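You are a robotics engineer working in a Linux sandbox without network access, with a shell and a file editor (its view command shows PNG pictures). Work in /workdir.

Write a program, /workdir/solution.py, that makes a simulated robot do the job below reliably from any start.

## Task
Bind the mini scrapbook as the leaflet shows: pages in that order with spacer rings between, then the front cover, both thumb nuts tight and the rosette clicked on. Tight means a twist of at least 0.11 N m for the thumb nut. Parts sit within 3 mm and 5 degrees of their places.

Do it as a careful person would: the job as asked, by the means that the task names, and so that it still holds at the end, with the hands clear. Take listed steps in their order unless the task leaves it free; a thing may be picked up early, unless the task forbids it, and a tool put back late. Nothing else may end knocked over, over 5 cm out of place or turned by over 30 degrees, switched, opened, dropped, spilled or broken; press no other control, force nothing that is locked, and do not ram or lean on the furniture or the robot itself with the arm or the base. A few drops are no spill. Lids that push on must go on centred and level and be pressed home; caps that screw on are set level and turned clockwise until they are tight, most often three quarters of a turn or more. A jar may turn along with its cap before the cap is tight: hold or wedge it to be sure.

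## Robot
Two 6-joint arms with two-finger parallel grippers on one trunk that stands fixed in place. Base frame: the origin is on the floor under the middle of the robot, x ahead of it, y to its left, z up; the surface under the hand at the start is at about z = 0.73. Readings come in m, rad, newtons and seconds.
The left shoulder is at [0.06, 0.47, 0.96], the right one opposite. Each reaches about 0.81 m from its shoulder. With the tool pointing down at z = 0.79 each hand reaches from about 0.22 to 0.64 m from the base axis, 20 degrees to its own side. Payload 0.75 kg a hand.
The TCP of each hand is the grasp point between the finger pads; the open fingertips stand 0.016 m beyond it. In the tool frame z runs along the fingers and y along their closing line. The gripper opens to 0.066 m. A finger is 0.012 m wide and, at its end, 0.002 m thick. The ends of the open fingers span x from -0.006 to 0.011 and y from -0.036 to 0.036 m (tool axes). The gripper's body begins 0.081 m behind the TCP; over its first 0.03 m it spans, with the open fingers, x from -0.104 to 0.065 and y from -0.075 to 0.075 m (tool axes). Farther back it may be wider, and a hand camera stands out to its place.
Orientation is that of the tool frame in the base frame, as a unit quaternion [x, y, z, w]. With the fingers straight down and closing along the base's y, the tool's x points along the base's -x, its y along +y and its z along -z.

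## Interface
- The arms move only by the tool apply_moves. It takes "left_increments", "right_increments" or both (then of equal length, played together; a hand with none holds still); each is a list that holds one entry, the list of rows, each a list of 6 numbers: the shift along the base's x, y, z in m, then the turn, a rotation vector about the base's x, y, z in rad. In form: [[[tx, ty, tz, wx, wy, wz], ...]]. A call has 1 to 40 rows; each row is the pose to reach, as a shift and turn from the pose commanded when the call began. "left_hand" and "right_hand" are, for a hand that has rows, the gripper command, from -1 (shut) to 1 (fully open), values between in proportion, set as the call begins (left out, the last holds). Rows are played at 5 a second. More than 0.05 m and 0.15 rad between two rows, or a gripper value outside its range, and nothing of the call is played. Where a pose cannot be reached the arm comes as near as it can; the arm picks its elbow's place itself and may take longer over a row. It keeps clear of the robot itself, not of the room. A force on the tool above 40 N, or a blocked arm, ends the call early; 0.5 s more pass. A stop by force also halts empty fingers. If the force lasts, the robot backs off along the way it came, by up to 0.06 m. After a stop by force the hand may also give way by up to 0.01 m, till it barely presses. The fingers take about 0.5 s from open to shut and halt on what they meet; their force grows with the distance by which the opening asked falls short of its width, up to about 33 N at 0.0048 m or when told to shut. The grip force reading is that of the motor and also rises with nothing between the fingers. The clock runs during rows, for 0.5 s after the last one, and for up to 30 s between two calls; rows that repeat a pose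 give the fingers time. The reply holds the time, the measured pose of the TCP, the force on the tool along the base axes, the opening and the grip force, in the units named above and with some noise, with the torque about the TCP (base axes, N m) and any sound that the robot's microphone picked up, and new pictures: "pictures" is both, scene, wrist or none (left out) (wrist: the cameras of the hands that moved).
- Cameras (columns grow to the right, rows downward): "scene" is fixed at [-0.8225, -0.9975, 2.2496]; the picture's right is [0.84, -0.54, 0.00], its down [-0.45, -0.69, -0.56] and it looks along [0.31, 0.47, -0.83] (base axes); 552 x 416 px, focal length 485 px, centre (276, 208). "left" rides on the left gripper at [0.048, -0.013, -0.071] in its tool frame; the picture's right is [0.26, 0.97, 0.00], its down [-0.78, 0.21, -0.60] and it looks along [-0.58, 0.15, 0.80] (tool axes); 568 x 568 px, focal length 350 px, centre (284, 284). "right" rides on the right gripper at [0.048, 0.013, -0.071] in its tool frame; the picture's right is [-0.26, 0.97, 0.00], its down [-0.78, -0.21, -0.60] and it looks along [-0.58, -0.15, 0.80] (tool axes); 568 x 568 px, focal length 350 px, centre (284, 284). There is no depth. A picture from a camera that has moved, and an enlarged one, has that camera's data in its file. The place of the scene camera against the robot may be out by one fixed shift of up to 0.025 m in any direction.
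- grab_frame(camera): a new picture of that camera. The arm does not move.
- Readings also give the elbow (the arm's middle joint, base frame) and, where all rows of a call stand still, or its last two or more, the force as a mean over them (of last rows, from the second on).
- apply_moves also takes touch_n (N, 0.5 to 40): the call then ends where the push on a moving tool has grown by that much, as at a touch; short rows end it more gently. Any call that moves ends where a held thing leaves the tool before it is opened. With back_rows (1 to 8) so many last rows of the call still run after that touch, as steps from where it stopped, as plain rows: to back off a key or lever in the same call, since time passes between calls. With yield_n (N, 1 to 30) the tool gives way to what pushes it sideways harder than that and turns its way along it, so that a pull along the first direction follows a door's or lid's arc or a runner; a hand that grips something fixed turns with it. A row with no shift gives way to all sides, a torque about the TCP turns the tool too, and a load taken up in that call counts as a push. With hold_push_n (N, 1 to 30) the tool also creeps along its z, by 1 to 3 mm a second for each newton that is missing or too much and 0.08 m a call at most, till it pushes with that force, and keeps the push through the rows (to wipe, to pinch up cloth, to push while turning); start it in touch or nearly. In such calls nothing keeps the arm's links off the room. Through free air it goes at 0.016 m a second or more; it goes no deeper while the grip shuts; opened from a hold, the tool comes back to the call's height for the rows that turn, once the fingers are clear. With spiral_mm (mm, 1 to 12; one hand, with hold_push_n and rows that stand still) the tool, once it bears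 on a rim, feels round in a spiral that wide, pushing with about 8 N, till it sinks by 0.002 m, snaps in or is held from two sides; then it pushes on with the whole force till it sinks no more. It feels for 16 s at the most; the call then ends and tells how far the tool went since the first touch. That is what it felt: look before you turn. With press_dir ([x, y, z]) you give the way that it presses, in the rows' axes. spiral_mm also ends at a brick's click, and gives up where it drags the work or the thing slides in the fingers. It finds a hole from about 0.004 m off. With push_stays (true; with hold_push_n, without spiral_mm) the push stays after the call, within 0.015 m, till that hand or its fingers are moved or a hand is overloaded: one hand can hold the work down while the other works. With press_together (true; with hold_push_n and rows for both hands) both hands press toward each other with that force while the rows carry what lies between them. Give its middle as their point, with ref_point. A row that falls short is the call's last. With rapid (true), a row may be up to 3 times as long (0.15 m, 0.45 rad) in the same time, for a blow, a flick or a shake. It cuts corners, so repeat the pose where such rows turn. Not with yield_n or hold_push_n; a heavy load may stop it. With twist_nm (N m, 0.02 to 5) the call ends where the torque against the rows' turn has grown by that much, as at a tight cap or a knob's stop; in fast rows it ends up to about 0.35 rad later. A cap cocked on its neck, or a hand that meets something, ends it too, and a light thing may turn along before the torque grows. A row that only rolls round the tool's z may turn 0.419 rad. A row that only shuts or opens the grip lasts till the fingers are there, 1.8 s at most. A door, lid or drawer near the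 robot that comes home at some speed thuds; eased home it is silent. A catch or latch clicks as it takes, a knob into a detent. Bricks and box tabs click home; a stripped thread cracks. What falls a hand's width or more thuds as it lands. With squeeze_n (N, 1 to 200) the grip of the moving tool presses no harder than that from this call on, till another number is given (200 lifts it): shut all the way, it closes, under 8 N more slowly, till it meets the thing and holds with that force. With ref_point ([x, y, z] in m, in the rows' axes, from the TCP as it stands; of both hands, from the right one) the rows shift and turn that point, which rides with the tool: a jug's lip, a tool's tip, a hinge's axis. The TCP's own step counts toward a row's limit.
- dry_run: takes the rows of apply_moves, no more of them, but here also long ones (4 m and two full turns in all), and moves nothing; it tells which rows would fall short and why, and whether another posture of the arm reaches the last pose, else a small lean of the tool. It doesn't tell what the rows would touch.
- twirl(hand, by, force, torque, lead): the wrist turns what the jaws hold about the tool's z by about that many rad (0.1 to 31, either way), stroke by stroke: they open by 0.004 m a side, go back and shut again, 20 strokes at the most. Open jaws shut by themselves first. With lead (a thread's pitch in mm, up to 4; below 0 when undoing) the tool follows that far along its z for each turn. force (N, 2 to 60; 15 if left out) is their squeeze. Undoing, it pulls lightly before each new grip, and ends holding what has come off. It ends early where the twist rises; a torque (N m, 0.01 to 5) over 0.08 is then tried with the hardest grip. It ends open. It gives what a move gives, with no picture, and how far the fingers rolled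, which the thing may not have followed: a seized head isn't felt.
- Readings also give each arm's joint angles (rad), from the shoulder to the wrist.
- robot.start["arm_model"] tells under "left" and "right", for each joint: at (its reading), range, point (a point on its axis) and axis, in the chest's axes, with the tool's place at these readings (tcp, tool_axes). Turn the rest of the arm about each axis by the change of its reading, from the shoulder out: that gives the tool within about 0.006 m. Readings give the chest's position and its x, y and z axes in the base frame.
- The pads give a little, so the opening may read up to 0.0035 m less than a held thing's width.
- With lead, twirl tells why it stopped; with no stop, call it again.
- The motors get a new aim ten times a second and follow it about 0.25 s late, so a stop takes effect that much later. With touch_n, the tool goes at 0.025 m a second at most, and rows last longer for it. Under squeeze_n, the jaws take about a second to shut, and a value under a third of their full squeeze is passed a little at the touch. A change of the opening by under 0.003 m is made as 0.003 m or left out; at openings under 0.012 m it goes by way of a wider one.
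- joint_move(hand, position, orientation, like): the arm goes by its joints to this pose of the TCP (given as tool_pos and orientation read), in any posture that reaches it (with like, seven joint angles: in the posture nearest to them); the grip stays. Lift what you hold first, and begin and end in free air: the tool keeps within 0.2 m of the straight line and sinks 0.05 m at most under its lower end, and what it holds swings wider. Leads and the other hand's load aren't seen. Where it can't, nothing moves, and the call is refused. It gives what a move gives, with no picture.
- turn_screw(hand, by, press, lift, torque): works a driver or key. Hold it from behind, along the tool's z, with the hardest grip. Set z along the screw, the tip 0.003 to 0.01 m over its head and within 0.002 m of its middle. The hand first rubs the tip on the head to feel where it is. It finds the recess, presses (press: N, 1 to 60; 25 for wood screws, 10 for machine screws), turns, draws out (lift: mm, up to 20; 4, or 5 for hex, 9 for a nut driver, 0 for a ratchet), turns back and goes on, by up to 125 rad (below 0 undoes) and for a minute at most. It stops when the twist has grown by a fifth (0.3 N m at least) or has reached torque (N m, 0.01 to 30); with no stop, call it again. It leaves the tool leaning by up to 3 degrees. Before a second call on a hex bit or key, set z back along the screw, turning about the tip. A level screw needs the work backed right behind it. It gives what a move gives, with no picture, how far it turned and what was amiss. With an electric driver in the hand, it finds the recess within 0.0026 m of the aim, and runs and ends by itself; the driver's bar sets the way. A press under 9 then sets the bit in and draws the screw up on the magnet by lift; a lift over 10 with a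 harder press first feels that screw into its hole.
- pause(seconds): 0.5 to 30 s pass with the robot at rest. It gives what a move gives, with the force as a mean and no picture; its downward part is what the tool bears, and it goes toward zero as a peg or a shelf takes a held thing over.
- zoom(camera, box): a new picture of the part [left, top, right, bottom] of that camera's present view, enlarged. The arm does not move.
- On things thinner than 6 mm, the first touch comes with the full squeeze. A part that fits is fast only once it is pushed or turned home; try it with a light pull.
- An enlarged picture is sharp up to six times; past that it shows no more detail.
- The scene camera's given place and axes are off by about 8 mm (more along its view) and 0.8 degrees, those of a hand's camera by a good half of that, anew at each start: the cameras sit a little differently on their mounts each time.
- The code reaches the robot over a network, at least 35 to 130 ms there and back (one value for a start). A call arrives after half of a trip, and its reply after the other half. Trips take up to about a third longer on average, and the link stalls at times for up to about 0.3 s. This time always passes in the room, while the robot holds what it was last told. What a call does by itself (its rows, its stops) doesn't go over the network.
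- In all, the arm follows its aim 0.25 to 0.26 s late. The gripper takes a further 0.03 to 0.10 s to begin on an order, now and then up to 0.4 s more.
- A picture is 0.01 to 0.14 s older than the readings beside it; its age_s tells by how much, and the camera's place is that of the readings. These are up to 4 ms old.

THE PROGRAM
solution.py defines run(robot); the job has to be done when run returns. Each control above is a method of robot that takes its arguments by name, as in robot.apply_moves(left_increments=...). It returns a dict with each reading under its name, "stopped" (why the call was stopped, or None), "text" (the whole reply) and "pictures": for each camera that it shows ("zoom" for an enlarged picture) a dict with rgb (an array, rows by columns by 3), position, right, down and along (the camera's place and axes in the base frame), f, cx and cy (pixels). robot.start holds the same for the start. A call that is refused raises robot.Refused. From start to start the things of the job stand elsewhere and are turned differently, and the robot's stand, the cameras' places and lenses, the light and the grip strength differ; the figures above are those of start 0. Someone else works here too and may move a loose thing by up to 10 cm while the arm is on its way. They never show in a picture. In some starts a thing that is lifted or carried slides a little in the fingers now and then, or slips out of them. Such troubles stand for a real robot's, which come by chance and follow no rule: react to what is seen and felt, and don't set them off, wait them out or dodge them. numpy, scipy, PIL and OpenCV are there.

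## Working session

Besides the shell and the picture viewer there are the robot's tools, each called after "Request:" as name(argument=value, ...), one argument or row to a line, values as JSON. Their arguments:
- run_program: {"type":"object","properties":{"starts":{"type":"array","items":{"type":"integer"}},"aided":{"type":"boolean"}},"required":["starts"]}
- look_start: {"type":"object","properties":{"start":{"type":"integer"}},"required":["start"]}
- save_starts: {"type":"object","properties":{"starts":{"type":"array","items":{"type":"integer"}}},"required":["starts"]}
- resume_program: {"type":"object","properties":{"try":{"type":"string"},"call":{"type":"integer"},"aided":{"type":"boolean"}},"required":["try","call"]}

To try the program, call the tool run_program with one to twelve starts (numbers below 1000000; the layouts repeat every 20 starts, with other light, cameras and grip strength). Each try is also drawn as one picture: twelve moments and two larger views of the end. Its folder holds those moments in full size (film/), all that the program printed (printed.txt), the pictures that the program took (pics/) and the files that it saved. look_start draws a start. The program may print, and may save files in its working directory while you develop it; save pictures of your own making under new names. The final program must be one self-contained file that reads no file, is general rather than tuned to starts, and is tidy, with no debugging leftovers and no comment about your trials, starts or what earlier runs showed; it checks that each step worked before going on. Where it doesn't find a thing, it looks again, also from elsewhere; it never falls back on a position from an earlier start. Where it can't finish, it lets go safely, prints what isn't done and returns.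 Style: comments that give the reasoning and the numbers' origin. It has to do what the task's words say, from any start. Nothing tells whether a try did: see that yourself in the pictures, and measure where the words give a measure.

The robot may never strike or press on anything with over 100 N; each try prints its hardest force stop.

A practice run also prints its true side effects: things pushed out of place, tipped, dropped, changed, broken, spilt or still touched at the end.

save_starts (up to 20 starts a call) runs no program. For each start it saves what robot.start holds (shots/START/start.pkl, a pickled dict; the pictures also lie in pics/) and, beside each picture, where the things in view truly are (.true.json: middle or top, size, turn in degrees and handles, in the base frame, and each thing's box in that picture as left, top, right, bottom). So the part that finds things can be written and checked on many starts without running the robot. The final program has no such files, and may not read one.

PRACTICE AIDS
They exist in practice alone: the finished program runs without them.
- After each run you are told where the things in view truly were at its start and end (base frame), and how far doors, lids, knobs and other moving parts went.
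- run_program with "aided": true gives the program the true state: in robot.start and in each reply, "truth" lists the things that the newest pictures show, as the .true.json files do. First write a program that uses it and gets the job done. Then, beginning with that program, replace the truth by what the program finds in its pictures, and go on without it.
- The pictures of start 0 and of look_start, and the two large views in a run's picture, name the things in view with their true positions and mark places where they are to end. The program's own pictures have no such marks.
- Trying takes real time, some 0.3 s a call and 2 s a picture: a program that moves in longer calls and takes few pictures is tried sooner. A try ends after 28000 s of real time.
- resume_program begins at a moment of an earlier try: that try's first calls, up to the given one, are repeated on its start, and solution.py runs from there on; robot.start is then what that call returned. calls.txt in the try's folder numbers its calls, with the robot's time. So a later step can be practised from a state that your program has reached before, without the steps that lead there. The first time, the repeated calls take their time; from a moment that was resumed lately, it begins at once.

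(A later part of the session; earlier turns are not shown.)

```bash
cd /workdir; ls; ls src dev runs; wc -l src/*.py; cat build.sh
```

```text
__pycache__
build.sh
dev
pics
runs
shots
solution.py
src
start0
dev:
G.pkl
a.png
b.png
ba.py
ba2.py
ba3.py
base.py
fing.py
fing2.py
hook.py
kin.py
m0.png
m1.png
m2.png
m3.png
m4.png
montage.py
o.txt
off.py
poses0.pkl
poses10.pkl
poses6.pkl
sheet.py
src_old
t1.py
t10.py
t11.py
t12.py
t13.py
t14.py
t15.py
t16.py
t2.py
t3.py
t4.py
t5.py
t6.py
t7.py
t8.py
t9.py
true0.pkl
true10.pkl
true6.pkl
v0.py
v1.py
x1.py
x2.py
x3.py
x4.py
x5.py
x6.py

runs:
002_start1
003_start0
004_start0
005_start0
005_start10
005_start6
006_start0
007_start0
008_start0
009_start0
010_start0
011_start0
012_start0
013_start0
014_start0
015_start0
016_start0
017_start0
018_start0
019_start0
020_start0
021_start0
022_start0
023_start0

src:
a_geom.py
b_vision.py
c_find.py
d_arm.py
e_job.py
f_work.py
z_run.py
   79 src/a_geom.py
  441 src/b_vision.py
  101 src/c_find.py
  436 src/d_arm.py
  179 src/e_job.py
  221 src/f_work.py
   26 src/z_run.py
 1483 total
#!/bin/sh
cd /workdir; cat src/[a-z]_*.py > solution.py; if [ -n "$1" ]; then cat dev/hook.py "$@" >> solution.py; fi; python3 -m py_compile solution.py
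```

```bash
cd /workdir; cat src/a_geom.py src/b_vision.py
```

```text
from itertools import product

import cv2
import numpy as np
from scipy.ndimage import gaussian_filter1d
from scipy.spatial.transform import Rotation

# ---------------------------------------------------------------------------
# Rigid motions. Poses are 4 x 4 matrices; a twist is (shift, rotation vector).
# ---------------------------------------------------------------------------
MM = 0.001
EX, EY, EZ = np.eye(3)


def rot(vector):
    return cv2.Rodrigues(np.asarray(vector, float))[0]


def rotvec(matrix):
    return Rotation.from_matrix(matrix).as_rotvec()


def pose(shift=(0, 0, 0), turn=np.eye(3)):
    result = np.eye(4)
    result[:3, :3], result[:3, 3] = turn, shift
    return result


def inv(frame):
    return pose(-frame[:3, :3].T @ frame[:3, 3], frame[:3, :3].T)


def apply(frame, points):
    return points @ frame[:3, :3].T + frame[:3, 3]


def from_twist(twist):
    return pose(twist[:3], rot(twist[3:]))


def to_twist(frame):
    return np.r_[frame[:3, 3], rotvec(frame[:3, :3])]


def adjoint(frame):
    """Carries a twist out of the given frame into its parent."""
    turn = frame[:3, :3]
    return np.block([[turn, np.cross(frame[:3, 3], turn.T).T], [np.zeros((3, 3)), turn]])


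def flat_pose(x, y, z=0.0, yaw=0.0):
    return pose((x, y, z), rot(yaw * EZ))


def yaw_of(frame):
    return np.arctan2(frame[1, 0], frame[0, 0])


def tilt_of(frame):
    return np.arccos(np.clip(frame[2, 2], -1, 1))


def raised(frame, height):
    return pose(height * EZ) @ frame


def norm(vector):
    return float(np.linalg.norm(vector))


def level(frame):
    return flat_pose(*frame[:3, 3], yaw_of(frame))


def leaning(azimuth, lean):
    """Tool axes with a level closing line and the fingers leaning toward the azimuth."""
    return rot(azimuth * EZ) @ rot(-lean * EY) @ np.diag([-1.0, 1.0, -1.0])


# ---------------------------------------------------------------------------
# The kit. Everything is told in the mat's frame: origin at the middle of its top,
# y along its length, z up. Sizes were measured in pictures of the kit.
# ---------------------------------------------------------------------------
MAT_HEIGHT = 0.748
MAT_HALF = np.array([0.153, 0.389])
MAT_THICKNESS = 0.018
GRID = 0.025
JIG = np.array([0.045, -0.005, 0.0])
SHEET_HALF_WIDTH, SHEET, RING = 0.029, 0.003, 0.006
HOLES = np.array([[-0.019, 0.056, 0.0], [0.019, 0.056, 0.0]])
POST_RADIUS, POST_TOP = 0.0025, 0.060
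STUD, STUD_RADIUS, STUD_HEIGHT = np.array([0.0, -0.048, SHEET]), 0.0022, 0.004
SHEET_STANDS = [(x, y) for y in (-0.2, 0.19) for x in (-0.1, 0.0, 0.1)]
RING_STANDS = [(x, y) for y in (-0.32, 0.32) for x in (-0.1, -0.05, 0.0, 0.05, 0.1)]
SHEET_STAND_HEIGHT, RING_STAND_HEIGHT = 0.007, 0.006

# The leaflet's order, from the back cover up.
PAGE_ORDER = ("pink", "yellow", "green", "blue", "purple")
SHEET_COLOURS = PAGE_ORDER + ("teal",)

# Hues as (log R/G, log B/G) against the grey mat, which cancels light and colour cast.
HUES = {
    "wood": (0.19, -0.29), "yellow": (0.19, -0.80), "blue": (-0.29, 0.28),
    "teal": (-0.39, -0.06), "pink": (0.42, 0.04), "purple": (0.27, 0.37),
    "green": (-0.28, -0.41), "red": (0.69, -0.01),
}


def hue_filter(colour):
    """RGB weights that give 0 on anything grey, shadows included, and 1 on this colour."""
    rgb = np.exp([HUES[colour][0], 0.0, HUES[colour][1]])
    weights = (rgb - rgb.mean()) / rgb.max()
    return weights / (weights @ weights)


BRIGHTNESS = np.full(3, 0.5)
ANY_CHANGE = np.zeros(3)
FILTERS = {colour: hue_filter(colour) for colour in HUES}

# One sample of an edge: its middle, its extent, the way out of the body, the RGB
# weights that fall across it, how far it is trusted, and whether it is a thin dark line.
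EDGE = np.dtype([("at", float, 3), ("along", float, 3), ("out", float, 3),
                 ("filter", float, 3), ("trust", float), ("line", bool)])


def edge_samples(at, along, out, weights=ANY_CHANGE, trust=1.0, line=False):
    samples = np.zeros(len(at), EDGE)
    for field, value in zip(EDGE.names, (at, along, out, weights, trust, line)):
        samples[field] = value
    return samples


def segment(start, end, out, weights=ANY_CHANGE, step=0.005, **more):
    start, end = np.asarray(start, float), np.asarray(end, float)
    count = max(1, round(norm(end - start) / step))
    share = 0.04 + 0.92 * (np.arange(count) + 0.5) / count
    return edge_samples(start + np.outer(share, end - start), 0.9 * (end - start) / count,
                        out, weights, **more)


def circle(centre, radius, weights=ANY_CHANGE, count=24, **more):
    angle = (np.arange(count) + 0.5) * 2 * np.pi / count
    out = np.c_[np.cos(angle), np.sin(angle), np.zeros(count)]
    return edge_samples(centre + radius * out, np.cross(EZ, out) * 2.5 * radius / count,
                        out, weights, **more)


def facing(samples, eye):
    return ((eye - samples["at"]) * samples["out"]).sum(1) > 0


def near_side(samples, eye):
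    return samples[facing(samples, eye)]


def far_side(samples, eye):
    return samples[~facing(samples, eye)]


def rectangle(low, high, height, weights):
    (x0, y0), (x1, y1) = low[:2], high[:2]
    corners = np.array([[x0, y0, height], [x1, y0, height], [x1, y1, height], [x0, y1, height]])
    return np.concatenate([segment(corners[i], corners[(i + 1) % 4], out, weights)
                           for i, out in enumerate((-EY, EX, EY, -EX))])


def top_rim(samples, eye):
    """A rim that faces the camera only borders the body's own side, so it counts less."""
    samples["trust"][facing(samples, eye)] = 0.3
    return samples


def flanks(foot, radius, height, eye, step=0.002):
    """The two outlines of an upright cylinder."""
    toward = (eye - foot) * [1, 1, 0]
    distance = max(norm(toward), 1.01 * radius)
    toward, share = toward / distance, radius / distance
    outs = [share * toward + side * np.sqrt(1 - share ** 2) * np.cross(EZ, toward)
            for side in (-1, 1)]
    return np.concatenate([segment(foot + radius * out, foot + radius * out + height * EZ,
                                   out, step=step) for out in outs])


def pin(top, radius, length, eye):
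    """A post's or the stud's end, whose chamfer takes 1 mm off the radius."""
    return np.concatenate([flanks(top - length * EZ, radius, length - 1.5 * MM, eye, 1.2 * MM),
                           circle(top, radius - MM, count=12)])


def box(centre, half_x, half_y, bottom, top):
    x, y = centre[:2]
    return np.array([(x - half_x, y - half_y, bottom), (x + half_x, y + half_y, top)])


class Thing:
    """A body with its origin at the middle of its underside; no place means not known."""
    boxes = ()
    roughness = 0.8 * MM

    def __init__(self, name, colour, place=None):
        self.name, self.colour, self.place = name, colour, place
        self.filter = FILTERS[colour]

    def corners(self, place):
        return apply(place, np.array([*product(*self.boxes[0].T)]))

    def distance(self, points):
        """From each of the points, which are given in the mat's frame."""
        local = apply(inv(self.place), points)
        return np.min([np.linalg.norm(np.maximum(low - local, local - high).clip(0), axis=-1)
                       for low, high in self.boxes], axis=0)


class Mat(Thing):
    """The mat with its grid, the jig's four blocks and the stands."""

    def __init__(self):
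        super().__init__("mat", "wood", np.eye(4))
        self.blocks = [box(JIG + way * np.array(at), *half, 0, 0.009) for way in (-1, 1) for at, half in
                       (((0.0345, 0, 0), (0.0045, 0.0106)), ((0, 0.073, 0), (0.0234, 0.0045)))]
        self.boxes = (self.blocks + [box(at, 0.004, 0.004, 0, RING_STAND_HEIGHT) for at in RING_STANDS]
                      + [box((x, y + bar), 0.02, 0.004, 0, SHEET_STAND_HEIGHT)
                         for x, y in SHEET_STANDS for bar in (-0.0275, 0.037)])
        faint = dict(step=0.0125, trust=0.7, line=True)
        self.grid = np.concatenate(
            [segment((x, -0.4, 0), (x, 0.4, 0), EX, **faint) for x in GRID * np.arange(-5, 6)]
            + [segment((-0.16, y, 0), (0.16, y, 0), EY, **faint) for y in GRID * np.arange(-15, 16)])

    def edges(self, eye):
        parts = [self.grid]
        for low, high in self.blocks:
            parts += [far_side(rectangle(low, high, high[2], self.filter), eye),
                      near_side(rectangle(low, high, 0.0, self.filter), eye)]
        return np.concatenate(parts)


class BackCover(Thing):
    """Lies loose in the jig, with about 1 mm of play, and bears the two posts."""

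    def __init__(self):
        super().__init__("back cover", "teal", pose(JIG))
        self.boxes = [box((0, 0), 0.0285, 0.0672, 0, SHEET)]
        self.boxes += [box(hole, 0.001, 0.001, 0, POST_TOP - MM) for hole in HOLES]

    def edges(self, eye):
        return np.concatenate([pin(hole + POST_TOP * EZ, POST_RADIUS, 0.018, eye) for hole in HOLES])


class Part(Thing):
    """A thing to be put on the book: its `key` point goes over a pin's tip, `lead_in` above
    its seat, and once it has sunk by `entry` it is surely on the pin."""
    carrier, slot, lead_in = None, None, None
    entry = 5 * MM

    def assign(self, carrier, slot, tip):
        self.carrier, self.slot, self.lead_in = carrier, pose(slot), tip - slot[2]
        return self

    @property
    def seat(self):
        return self.carrier.place @ self.slot

    def grip(self, sign, lean):
        """The tool's pose in the part's frame; the fingertips end `depth` under the pads'
        point. The tips are 10 mm wide and lie 3.5 mm to one side of the tool's axis."""
        point, azimuth = self.hold(sign)
        pad = np.array([3.5 * MM, 0, 16 * MM - (self.depth - 6.5 * MM * np.sin(lean)) / np.cos(lean)])
        return pose(point, leaning(azimuth, lean)) @ pose(-pad)


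class Sheet(Part):
    """A page or the front cover: 3 mm board with two holes; a page bears a photo 6 mm high."""
    turns = np.radians(np.arange(0, 360, 6))
    width, opening, squeeze = 2 * SHEET_HALF_WIDTH, 0.066, 20
    key, depth = HOLES.mean(0), 5 * MM

    def __init__(self, colour):
        self.is_cover = colour == "teal"
        super().__init__("front cover" if self.is_cover else colour + " page", colour)
        self.boxes = [box((0, 0), SHEET_HALF_WIDTH, 0.0675, 0, SHEET)]
        if not self.is_cover:
            self.boxes = [box((0, 0.005), SHEET_HALF_WIDTH, 0.0625, 0, SHEET),
                          box((0, -0.0255), 0.02, 0.026, SHEET, SHEET + RING)]

    def hold(self, sign):
        """Edge to edge near the holes, and for the right hand just clear of the jig's blocks."""
        return np.array([0, 0.05 if sign > 0 else 0.034, SHEET / 2]), -sign * np.pi / 2

    def edges(self, eye):
        parts = [top_rim(rectangle(*self.boxes[0], SHEET, self.filter), eye)]
        parts += [circle(hole + SHEET * EZ, 0.0032, count=12) for hole in HOLES]
        if self.is_cover:
            parts.append(pin(STUD + STUD_HEIGHT * EZ, STUD_RADIUS, STUD_HEIGHT, eye))
        return np.concatenate(parts)

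    def footprint(self, points):
        """Weights for its colour in a plan view: plain round the holes, none around it."""
        low, high = self.boxes[0][:, :2]
        outside = np.maximum(low - points, points - high).max(-1)
        picture = (np.abs(points[..., 0]) < 0.02) & (np.abs(points[..., 1] + 0.025 * (not self.is_cover)) < 0.03)
        inner = ((outside < 0) & ~picture) * (1.0 + (points[..., 1] > 0.045))
        outer = (outside > 0) & (outside < 0.012)
        return inner / inner.sum() - outer / outer.sum()


class Disc(Part):
    """A short upright cylinder with a hole, whose side runs from `foot` to `top`."""
    turns = (0.0,)
    key = np.zeros(3)

    def __init__(self, name, colour, place=None):
        super().__init__(name, colour, place)
        self.width = 2 * self.radius
        self.opening = self.width + 0.02
        self.boxes = [box((0, 0), 0.7 * self.radius, 0.7 * self.radius, self.foot, self.top - 0.2 * MM)]

    def hold(self, sign):
        return (self.foot + self.top) / 2 * EZ, 0.0

    def edges(self, eye):
        return np.concatenate([
            circle(self.top * EZ, self.radius), circle(self.top * EZ, self.bore, count=12),
            flanks(self.foot * EZ, self.radius, self.top - self.foot, eye),
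            near_side(circle(self.foot * EZ, self.radius, trust=0.3), eye)])

    def footprint(self, points):
        away = np.linalg.norm(points, axis=-1) - self.radius
        inner, outer = away < -MM, (away > 4 * MM) & (away < 9 * MM)
        return inner / inner.sum() - 0.7 * outer / outer.sum()


class Ring(Disc):
    radius, foot, top, bore = 0.0075, 0.0, RING, 0.003
    depth, squeeze = 5 * MM, 30

    def __init__(self, place):
        super().__init__("spacer ring", "wood", place)


class Nut(Disc):
    """A 16-sided brass nut on a collar 3 mm high."""
    radius, foot, top, bore = 0.0089, 0.003, 0.011, 0.0027
    depth, squeeze, entry = 5 * MM, 30, 3.5 * MM

    def __init__(self):
        super().__init__("thumb nut", "yellow")


class Rosette(Disc):
    """A rose on a brass socket; its ragged outline averages to a circle 12 mm up."""
    radius, foot, top = 0.0145, 0.006, 0.014
    depth, squeeze, entry = 7 * MM, 30, 2 * MM
    roughness = 6 * MM

    def __init__(self):
        super().__init__("rosette", "red")

    def edges(self, eye):
        return circle(0.012 * EZ, self.radius, self.filter, 48)


def visible_edges(things, eye, others=()):
    """The things' edge samples in the mat's frame, less those that any body hides."""
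    parts = []
    for thing in things:
        samples = thing.edges(apply(inv(thing.place), eye))
        samples["at"] = apply(thing.place, samples["at"])
        for field in ("along", "out"):
            samples[field] = samples[field] @ thing.place[:3, :3].T
        parts.append(samples)
    samples = np.concatenate(parts)
    # Grid lines are so faint that they need 4 mm of clear mat around them.
    margin = np.where(samples["line"], 0.004, -0.0002)[:, None]
    seen = np.ones(len(samples), bool)
    for thing in (*things, *others):
        local = inv(thing.place)
        start = apply(local, samples["at"])
        ray = apply(local, eye) - start + 1e-9
        for low, high in thing.boxes:
            one, two = (low - margin - start) / ray, (high + margin - start) / ray
            enter, leave = np.minimum(one, two).max(1), np.maximum(one, two).min(1)
            seen &= ~((enter < leave) & (leave > 1e-3) & (enter < 1))
    return samples[seen]


# ---------------------------------------------------------------------------
# Pictures
# ---------------------------------------------------------------------------
def sample(image, pixels):
    """Bilinear values at pixels of any shape (OpenCV wants a map under 32768 wide)."""
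    flat = pixels.reshape(-1, 2).astype(np.float32)
    padded = np.vstack([flat, np.zeros((1000 - len(flat) % 1000, 2), np.float32)])
    values = cv2.remap(image, padded.reshape(-1, 1000, 2), None, cv2.INTER_LINEAR)
    depth = image.shape[2:]
    return values.reshape(-1, *depth)[:len(flat)].reshape(*pixels.shape[:-1], *depth)


def mat_colour(rgb):
    """The commonest bluish grey of a picture that is mostly mat."""
    pixels = rgb[::2, ::2].reshape(-1, 3).astype(float)
    pixels = pixels[pixels.sum(1) > 170]
    hue = np.log((pixels[:, [0, 2]] + 1) / (pixels[:, [1]] + 1))
    counts, reds, blues = np.histogram2d(*hue.T, bins=25, range=[[-0.17, 0.08], [0.02, 0.27]])
    i, j = np.unravel_index(cv2.GaussianBlur(counts, (0, 0), 1).argmax(), counts.shape)
    near = np.abs(hue - [reds[i], blues[j]]).max(1) < 0.03
    return np.median(pixels[near] if near.any() else pixels, 0)


class View:
    """A picture, with its colours told against the mat's."""

    def __init__(self, picture, grey):
        self.rgb = picture["rgb"]
        self.focal = picture["f"]
        self.centre = np.array([picture["cx"], picture["cy"]]) - 0.5
        self.size = np.array(self.rgb.shape[1::-1])
        self.image = (self.rgb / grey).astype(np.float32)
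        self.fingers = np.zeros(self.rgb.shape[:2], np.float32)

    def hide(self, corners):
        """Marks the outline of a convex body, given in the camera's frame, as finger."""
        hull = cv2.convexHull(self.project(corners).clip(-30000, 30000).astype(np.int32))
        cv2.fillConvexPoly(self.fingers, hull, 1.0)

    def project(self, points):
        """Pixels of points in the camera's frame; those behind it land far outside."""
        return points[..., :2] / np.maximum(points[..., 2:], 1e-4) * self.focal + self.centre

    def inside(self, pixels, border=0):
        return ((pixels > border) & (pixels < self.size - 1 - border)).all(-1)

    def mask(self, colour):
        logs = np.log(cv2.GaussianBlur(self.image, (0, 0), 1) + 0.01)
        hue, wanted = logs[..., [0, 2]] - logs[..., [1]], np.array(HUES[colour])
        strength = hue @ wanted / (wanted @ wanted)
        off = np.linalg.norm(hue - strength[..., None] * wanted, axis=-1)
        return ((strength > 0.45) & (strength < 1.6) & (off < 0.09)
                & (logs.max(2) > -1.0)).astype(np.float32)

    def plan(self, image, camera, points):
        """The image's values at points of the mat's frame."""
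        return sample(image, self.project(apply(inv(camera), points)).clip(-9, 9999))

    def match(self, samples, to_camera, reach):
        """Searches across each edge sample, `reach` pixels either way, for its step.

        Gives the places found, the normals in the picture and the strengths (0: none).
        """
        def pixels(offset):
            return self.project(apply(to_camera, samples["at"] + offset))

        middle = pixels(0)
        along = pixels(samples["along"] / 2) - pixels(-samples["along"] / 2)
        normal = along[:, ::-1] * [1, -1] / (np.linalg.norm(along, axis=1)[:, None] + 1e-9)
        normal *= np.sign(((pixels(samples["out"] * 1e-4) - middle) * normal).sum(1))[:, None]
        across = np.arange(-reach - 4, reach + 4.01, 0.5)
        lengthwise = np.linspace(-0.45, 0.45, 7)
        profile = sample(self.image, middle[:, None, None]
                         + across[:, None, None] * normal[:, None, None]
                         + lengthwise[:, None] * along[:, None, None]).mean(2)
        # Both responses are scaled to about 1 on a clean edge or line.
        response = -6 * gaussian_filter1d((profile * samples["filter"][:, None]).sum(2), 1.6, order=1)
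        light = profile.mean(2).clip(0.05)
        valley = 240 * gaussian_filter1d(light, 2.4, order=2) / light.mean(1, keepdims=True).clip(0.2)
        coloured = np.abs(profile / light[..., None] - 1).max((1, 2)) > 0.1
        valley[coloured | (np.abs(valley).max(1) > 2.5)] = 0
        # Where the ground may have any colour, any change counts; logarithms even out the shade.
        change = gaussian_filter1d(np.log(profile + 0.12), 1.8, axis=1, order=1)
        change = 9 * np.linalg.norm(change - 0.5 * change.mean(2, keepdims=True), axis=2)
        response = np.where(samples["filter"].any(1)[:, None], response, change)
        response = np.where(samples["line"][:, None], valley, response)
        before, here, after = response[:, 7:-9], response[:, 8:-8], response[:, 9:-7]
        score = np.minimum(here, 1) * np.exp(-0.85 * (across[8:-8] / reach) ** 2)
        score[(here <= before) | (here < after) | (here < 0.12)] = 0
        best = np.arange(len(samples)), score.argmax(1)
        bend = np.minimum(before[best] - 2 * here[best] + after[best], -1e-9)
        offset = across[8:-8][best[1]] + (0.25 * (before[best] - after[best]) / bend).clip(-0.5, 0.5)
        return middle + offset[:, None] * normal, normal, np.where(score[best] > 0, here[best], 0)


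class Fit:
    """Fits a body's pose in the camera's frame to the edges in a view.

    `edges(eye)` gives the body's edge samples in its own frame. The columns of `spread`
    are the twists, in that frame, by which the guess may be off (one deviation each).
    `support` is the share of the edges in view that were found where the fit puts them.
    """

    def __init__(self, view, edges, guess, spread, reaches, start=(0, 0)):
        amount = np.r_[start, np.zeros(4)]
        self.pose, self.support, self.count = guess @ from_twist(spread @ amount), 0.0, 0
        self.information = np.zeros((6, 6))
        for reach in reaches:
            samples = edges(inv(self.pose)[:3, 3])
            pixels = view.project(apply(self.pose, samples["at"]))
            usable = view.inside(pixels, 6) & (sample(view.fingers, pixels.clip(-9, 9999)) < 0.01)
            if reach > 6:
                usable &= ~samples["line"]
            samples = samples[usable]
            if len(samples) < 6:
                return
            found, normal, strength = view.match(samples, self.pose, reach)
            weight = samples["trust"] * np.minimum(strength / 0.6, 1) / 0.5 ** 2
            for scale in (0.4, 0.3, 0.2, 0.15, 0.15):
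                points = apply(self.pose, samples["at"])
                miss = ((view.project(points) - found) * normal).sum(1)
                slope = np.c_[normal, -(normal * points[:, :2]).sum(1) / points[:, 2]]
                slope = (slope * view.focal / points[:, 2:]) @ self.pose[:3, :3]
                jacobian = np.c_[slope, np.cross(samples["at"], slope)]
                weighted = jacobian.T * weight / (1 + (miss / (scale * reach)) ** 2)
                self.information = weighted @ jacobian
                amount -= np.linalg.solve(
                    spread.T @ self.information @ spread + np.eye(len(amount)),
                    spread.T @ weighted @ miss + amount)
                self.pose = guess @ from_twist(spread @ amount)
            good = (strength > 0) & (np.abs(miss) < 0.35 * reach)
            firm = samples["trust"] * ~samples["line"]
            self.support, self.count = firm @ good / max(firm.sum(), 1), int(good.sum())
```

```bash
cd /workdir; cat src/c_find.py; sed -n 1,260p src/d_arm.py
```

```text
def plan_points(low, high, height, step):
    """A level grid of points; rows run along x and columns along y."""
    xs, ys = (np.arange(a, b, step) for a, b in zip(low, high))
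    return np.stack(np.meshgrid(xs, ys, [height], indexing="ij"), -1)[:, :, 0]


def blob_response(mask, size, border, step):
    """1 where the mask fills a box of that size and none of the border round it."""
    inner, outer = (2 * np.round(np.array(box)[::-1] / step / 2).astype(int) + 1
                    for box in (size, np.add(size, 2 * border)))
    within, around = (cv2.boxFilter(mask, -1, tuple(box), normalize=False) for box in (inner, outer))
    return within / inner.prod() - (around - within) / (outer.prod() - inner.prod())


def find_mat(view, camera):
    """The mat's pose in the frame that `camera` is given in, good to about 5 mm.

    Slides the pattern of the stands and the jig over a plan view of the picture.
    """
    step = 0.003
    points = plan_points((0.0, -0.8), (0.9, 0.8), MAT_HEIGHT + 0.008, step)
    sheets = {colour: blob_response(view.plan(view.mask(colour), camera, points),
                                    (0.058, 0.128), 0.018, step) for colour in SHEET_COLOURS}
    any_sheet = np.max(list(sheets.values()), 0)
    rings = blob_response(view.plan(view.mask("wood"), camera, points), (0.018, 0.018), 0.009, step)
    pattern = ([(any_sheet, stand) for stand in SHEET_STANDS] + [(sheets["teal"], JIG[:2])]
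               + [(0.3 * rings, stand) for stand in RING_STANDS])
    best = -np.inf, None
    for yaw in np.radians(np.arange(-20, 21, 2)):
        score = 0
        for response, (x, y) in pattern:
            rows, columns, _ = rot(yaw * EZ) @ (x, y, 0) / step
            score += cv2.warpAffine(response, np.array([[1, 0, -columns], [0, 1, -rows]]),
                                    response.shape[::-1])
        if score.max() > best[0]:
            x, y, _ = points.reshape(-1, 3)[score.argmax()]
            best = score.max(), flat_pose(x, y, MAT_HEIGHT, yaw)
    return best[1]


def sheets_on_stands(view, camera):
    """The places of the sheets that this view shows lying on stands, by their colours."""
    masks = {colour: view.mask(colour) for colour in SHEET_COLOURS}
    places = {}
    for x, y in SHEET_STANDS:
        points = plan_points((x - 0.025, y - 0.05), (x + 0.025, y + 0.06), 0.01, 0.002)
        shares = {colour: view.plan(mask, camera, points).mean() for colour, mask in masks.items()}
        colour = max(shares, key=shares.get)
        if shares[colour] > 0.2:
            places[colour] = flat_pose(x, y, SHEET_STAND_HEIGHT)
    return places


def likely_places(view, camera, thing):
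    """Level poses at which the thing's colour and footprint show, the likeliest first."""
    step, height = thing.width / 20 + 0.5 * MM, thing.boxes[0][:, 2].mean()
    points = plan_points(-MAT_HALF - 0.03, MAT_HALF + 0.03, height, step)
    seen = view.plan(view.mask(thing.colour), camera, points)
    half = step * int((np.abs(thing.boxes[0]).max() + 0.025) / step)
    around = plan_points((-half, -half), (half + step / 2,) * 2, 0.0, step)
    best, turns = np.zeros(seen.shape), np.zeros(seen.shape)
    for turn in thing.turns:
        response = cv2.filter2D(seen, -1, thing.footprint((around @ rot(turn * EZ))[..., :2]))
        turns[response > best] = turn
        best = np.maximum(best, response)
    size = 2 * int(thing.width / step / 2) + 1
    peaks = (best > 0.2) & (best == cv2.dilate(best, np.ones((size, size))))
    return [flat_pose(*points[peaks][index, :2], 0.0, turns[peaks][index])
            for index in np.argsort(-best[peaks])]


STARTS = sorted(((i, j) for i in range(-2, 3) for j in range(-2, 3)), key=norm)[:21]


def locate(view, camera, thing, others, doubt):
    """Fits a thing near its place, and gives the pose and the share of its edges found.

    The columns of `doubt` are twists in the thing's frame, one deviation each. A wide
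    search would latch on to other edges, so narrow ones start out along the first two.
    """
    scale = view.focal / norm(apply(thing.place, thing.boxes[0].mean(0)) - camera[:3, 3])
    last = max(3, scale * thing.roughness)
    first = max(0.8 * scale * norm(doubt[:3, 0]), 1.5 * last)
    reaches = np.geomspace(first, last, 3 + int(np.log(first / last) / 0.5))
    best = -1, thing.place
    for start in STARTS:
        fit = Fit(view, lambda eye: visible_edges([thing], eye, others), inv(camera),
                  adjoint(thing.place) @ doubt, reaches, start)
        support = fit.support * min(fit.count / 16, 1)
        if support > best[0] + 0.03:
            best = support, camera @ fit.pose @ thing.place
        if support > 0.85:
            break
    return best[::-1]


def doubts(shifts, turns):
    """Independent deviations along and about the three axes, from mm and degrees."""
    return np.diag(np.r_[np.multiply(shifts, MM), np.radians(turns)])


# ---------------------------------------------------------------------------
# The arms
# ---------------------------------------------------------------------------
JOINTS = [0, 1, 3, 4, 5, 6]     # the third of the seven readings is a dummy
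SHOULDER = 1
WRIST_TO_TCP = 0.2
OPENING = 0.066
MAX_LEAN = np.radians(48)       # beyond this the hand's camera comes down to the table

# The shoulder's friction grows with its load. These are the radians, per N m of load, by
# which it hangs under its command going down, and by which the command must rise to lift it.
SAG, STICTION = 0.002, 0.0042
# How far the other joints trail their commands while they turn.
TRAIL = np.array([0.0027, 0.0, 0.004, 0.004, 0.004, 0.004])

# Where the hand cameras are meant to sit, in the tool's frame.
MOUNTS = {"left": pose((0.04803, -0.01275, -0.07095), rot(np.radians([-31.11, -23.95, 72.48]))),
          "right": pose((0.04803, 0.01275, -0.07095), rot(np.radians([-25.67, -33.34, 100.86])))}

# The outline of the right hand's open fingers as its camera sees it (the left is its
# mirror image): start and end in mm, and the way out of the finger.
FINGER_OUTLINE = [
    ((-1.1, 32.9, 13.0), (-9.8, 35.2, -14.1), -EX), ((-0.9, -32.0, 12.9), (-9.05, -33.6, -14.5), -EX),
    ((0.6, 32.85, 14.55), (6.6, 32.95, 14.7), EZ), ((0.6, -32.0, 14.2), (6.6, -32.05, 14.3), EZ),
    ((10.0, 33.3, 13.0), (15.8, 43.1, -13.0), EX), ((9.6, -33.4, 13.0), (15.7, -42.2, -13.6), EX),
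]

# A wedge round one finger, from the same outline: x, distance behind its pad, z.
FINGER = MM * np.array([(-1.3, 0, 15.5), (9.3, 0, 15.5), (-1.3, 2, 15.5), (9.3, 2, 15.5),
                        (-24, 0, -55), (24, 0, -55), (-24, 27, -55), (24, 27, -55)])


def hand_points(width):
    """Points on the outside of the fingers and on the face of the gripper's body."""
    fingers = [(FINGER[index] + share * (FINGER[index + 4] - FINGER[index]) + width / 2 * EY) * (1, side, 1)
               for index in range(4) for share in (0, 0.1, 0.2, 0.35, 0.5, 0.75, 1) for side in (-1, 1)]
    body = [(x, y, -0.081) for x in np.linspace(-0.104, 0.065, 10) for y in np.linspace(-0.075, 0.075, 9)]
    return np.array(fingers + body)


# How far the truth may lie from the readings (one deviation): the six joints' zeros, the
# give of four joints per N m of weight, the base's shift and tilt, the camera's mount.
ERROR_SPREAD = np.r_[0.1, [0.03] * 4, 0.06, [0.004] * 4, 0.03, 0.03, 0.004, 0.01, 0.01,
                     [0.005] * 3, [0.008] * 3]
ZEROS, GIVE, BASE_SHIFT, BASE_TILT, MOUNT = (slice(a, b) for a, b in
                                             ((0, 6), (6, 10), (10, 13), (13, 15), (15, 21)))
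# What a single look leaves unexplained: the readings' noise and the kit's own tolerances.
LOOK_NOISE = np.diag([0.2 * MM] * 3 + [0.0012] * 3)


class Kinematics:
    """One arm's chain of joints in the robot's base frame."""

    def __init__(self, start, side):
        model = start["arm_model"][side]
        chest = np.array([0.0, 0.0, round(start["chest position"][2], 2)])
        self.zero, self.limits = (np.array(model[key])[JOINTS] for key in ("at", "range"))
        self.points = np.array(model["point"])[JOINTS] + chest
        axes = np.array(model["axis"])[JOINTS]
        self.axes = axes / np.linalg.norm(axes, axis=1)[:, None]
        self.tool = pose(model["tcp"] + chest,
                         Rotation.from_matrix(np.transpose(model["tool_axes"])).as_matrix())

    def chain(self, angles):
        """The tool's pose, and each joint's axis and a point on it."""
        frame, axes, points = np.eye(4), [], []
        for axis, point, angle in zip(self.axes, self.points, angles - self.zero):
            axes.append(frame[:3, :3] @ axis)
            points.append(apply(frame, point))
            turn = rot(axis * angle)
            frame = frame @ pose(point - turn @ point, turn)
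        return frame @ self.tool, np.array(axes), np.array(points)

    def forward(self, angles):
        return self.chain(angles)[0]

    def inverse(self, goal, angles):
        angles = np.array(angles, float)
        for _ in range(60):
            tool, axes, points = self.chain(angles)
            miss = np.r_[goal[:3, 3] - tool[:3, 3], rotvec(goal[:3, :3] @ tool[:3, :3].T)]
            if np.abs(miss).max() < 1e-6:
                break
            jacobian = np.c_[np.cross(axes, tool[:3, 3] - points), axes].T
            step = np.linalg.solve(jacobian.T @ jacobian + 1e-6 * np.eye(6), jacobian.T @ miss)
            angles += step * min(1, 0.3 / np.abs(step).max())
            angles[2] = max(angles[2], 0.2)     # stay with the elbow up
        return angles

    def loads(self, angles):
        """Torques of the links' weight (about 0.9 kg each) on the four middle joints."""
        tool, axes, points = self.chain(angles)
        weights = [(1, (points[1] + points[2]) / 2), (2, (points[2] + points[4]) / 2),
                   (4, (2 * points[4] + tool[:3, 3]) / 3)]
        return np.array([sum(np.cross(at - points[joint], -9 * EZ) @ axes[joint]
                             for link, at in weights if link >= joint) for joint in (1, 2, 3, 4)])


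class Calibration:
    """Learns, from looks at the mat and the fingers, where the tool truly is."""

    def __init__(self, kinematics, side, base):
        self.kinematics, self.nominal_mount, self.nominal_base = kinematics, MOUNTS[side], base
        self.errors = np.zeros(len(ERROR_SPREAD))
        self.covariance = np.diag(ERROR_SPREAD ** 2)
        self.looks = []

    @property
    def mount(self):
        return self.nominal_mount @ from_twist(self.errors[MOUNT])

    @property
    def base(self):
        shoulder = pose(self.kinematics.points[SHOULDER])
        offset = from_twist(np.r_[self.errors[BASE_SHIFT], self.errors[BASE_TILT], 0])
        return self.nominal_base @ shoulder @ offset @ inv(shoulder)

    def offsets(self, loads):
        return self.errors[ZEROS] + np.r_[0, self.errors[GIVE] * loads, 0]

    def tool(self, angles):
        return self.base @ self.kinematics.forward(angles + self.offsets(self.kinematics.loads(angles)))

    def angles(self, goal, near):
        """The joint readings at which the tool is truly at the goal."""
        true = self.kinematics.inverse(inv(self.base) @ goal, near + self.errors[ZEROS])
        return true - self.offsets(self.kinematics.loads(true - self.errors[ZEROS]))

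    def camera(self, angles, loads):
        """The camera's pose, and its twist (own frame) for each of the errors."""
        tool, axes, points = self.kinematics.chain(angles + self.offsets(loads))
        camera = tool @ self.mount
        axes = np.vstack([axes, EX, EY])
        points = np.vstack([points, points[[SHOULDER, SHOULDER]]])
        turns = adjoint(inv(camera)) @ np.c_[np.cross(points, axes), axes].T
        shifts = adjoint(inv(camera))[:, :3]
        return self.base @ camera, np.c_[turns[:, :6], turns[:, 1:5] * loads, shifts,
                                         turns[:, 6:], np.eye(6)]

    def spread(self, angles):
        """The camera's pose and the twists (own frame) by which it may be off."""
        camera, jacobian = self.camera(angles, self.kinematics.loads(angles))
        return camera, np.linalg.cholesky(jacobian @ self.covariance @ jacobian.T + LOOK_NOISE ** 2)

    def learn(self, angles, fit):
        """Adds a fit of the mat, or with no angles one of the fingers, and solves anew."""
        seen = inv(fit.pose)
        # Neighbouring edge samples share their faults, so they count a quarter each.
        information = adjoint(seen).T @ fit.information @ adjoint(seen) / 4
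        covariance = np.linalg.inv(information + np.eye(6)) + LOOK_NOISE ** 2
        loads = None if angles is None else self.kinematics.loads(angles)
        self.looks.append((angles, loads, seen, np.linalg.inv(np.linalg.cholesky(covariance))))
        for _ in range(3):
            normal, pull = np.diag(ERROR_SPREAD ** -2.0), self.errors / ERROR_SPREAD ** 2
            for look in self.looks:
                miss, jacobian = self.residual(*look)
                # One look that disagrees with the others loses its say.
                weight = 1 if look is self.looks[-1] and len(self.looks) < 8 else 1 / (1 + miss @ miss / 40)
                normal, pull = normal + weight * jacobian.T @ jacobian, pull + weight * jacobian.T @ miss
            self.covariance = np.linalg.inv(normal)
            self.errors = self.errors - self.covariance @ pull

    def residual(self, angles, loads, seen, whiten):
        if angles is None:
            camera, jacobian = self.mount, np.eye(len(self.errors))[MOUNT]
        else:
            camera, jacobian = self.camera(angles, loads)
        return whiten @ to_twist(inv(seen) @ camera), whiten @ jacobian


class Arm:
    def __init__(self, robot, side):
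        self.robot, self.side = robot, side
        self.sign = 1 if side == "left" else -1
        self.kinematics = Kinematics(robot.start, side)
        self.calibration = Calibration(self.kinematics, side, pose(-MAT_HEIGHT * EZ))
        self.read(robot.start)
        self.goal = self.angles.copy()      # the readings that were last asked for
        self.command = self.angles.copy()   # what was sent to get them
        self.rising = False
        self.grey = None
        self.lens = self.view(robot.start["pictures"][side])
        self.parked = False
        self.load, self.held = None, None   # the thing in the hand, and its pose in the tool
        self.heard = ""

    def read(self, reply):
        self.reply = reply
        tool = pose(reply[self.side + "_tool_pos"],
                    Rotation.from_quat(reply[self.side + "_orientation"]).as_matrix())
        # The tool's pose is read more finely than the joints, so the angles come from it.
        self.angles = self.kinematics.inverse(tool, np.array(reply[self.side + "_joint angles"])[JOINTS])
        self.width = reply[self.side + "_gripper_width"]
        self.force = np.array(reply[self.side + "_ft_force"])
        # Only the light roll joint bears the twist about the fingers, so it reads best.
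        self.twist = -tool[:3, 2] @ reply[self.side + "_moment"]

    def take_over(self):
        """Rows count from the last command, which is unknown until one is given outright."""
        tool = self.kinematics.forward(self.angles)
        self.command = self.goal = self.angles
        self.read(self.robot.joint_move(
            hand=self.side, position=tool[:3, 3].tolist(),
            orientation=Rotation.from_matrix(tool[:3, :3]).as_quat().tolist(),
            like=np.insert(self.angles, 2, 0).tolist()))

    @property
    def tool(self):
        return self.calibration.tool(self.angles)

    @property
    def aim(self):
        return self.calibration.tool(self.goal)

    @property
    def camera(self):
        return self.tool @ self.calibration.mount

    @property
    def shoulder(self):
        return apply(self.calibration.base, self.kinematics.points[SHOULDER])

    @property
    def holding(self):
        """The pads give by up to 3.5 mm; a thing that has turned in them reads otherwise."""
        return self.load is not None and -4.5 * MM < self.width - self.load.width < 2 * MM

    def reaches(self, tool, slack=0.0):
        """The straight arm has 0.606 m to the wrist and wavers, so it is stretched that
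        far only where the hand already leans a lot."""
        reach = min(0.565 + 0.04 * (np.pi - tilt_of(tool)) + slack, 0.599)
        return norm(apply(tool, -WRIST_TO_TCP * EZ) - self.shoulder) <= reach

    def can_take(self, tool):
        """Whether the joints have that pose, with room to steer."""
        angles = self.calibration.angles(tool, np.array([self.bearing(tool[:3, 3]), 0.5, 1.3, 0, 1.2, 0]))
        low, high = self.kinematics.limits.T
        return (np.abs(to_twist(inv(tool) @ self.calibration.tool(angles))).max() < 0.002
                and (angles > low + 0.1).all() and (angles < high - 0.1).all() and angles[4] > 0.25)

    def bearing(self, point):
        x, y, _ = point - self.shoulder
        return np.arctan2(y, x)

    def send(self, commands, width=None, **options):
        """Plays joint commands as rows, split where the interface's limits ask for it."""
        longest = 0.92 * np.array([0.05, 0.15]) * (3 if options.get("rapid") else 1)
        if width is not None:
            options[self.side + "_hand"] = float(np.clip(2 * width / OPENING - 1, -1, 1))
        steps = [self.command]
        for command in commands:
            change = to_twist(inv(self.kinematics.forward(steps[-1])) @ self.kinematics.forward(command))
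            count = 1 + int(max(norm(change[:3]) / longest[0], norm(change[3:]) / longest[1]))
            steps += list(np.linspace(steps[-1], command, count + 1)[1:])
        for first in range(1, len(steps), 40):
            chunk = steps[first:first + 40]
            origin = self.kinematics.forward(self.command)
            rows = [[*(tool[:3, 3] - origin[:3, 3]), *rotvec(tool[:3, :3] @ origin[:3, :3].T)]
                    for tool in map(self.kinematics.forward, chunk)]
            options[self.side + "_increments"] = [np.array(rows).tolist()]
```

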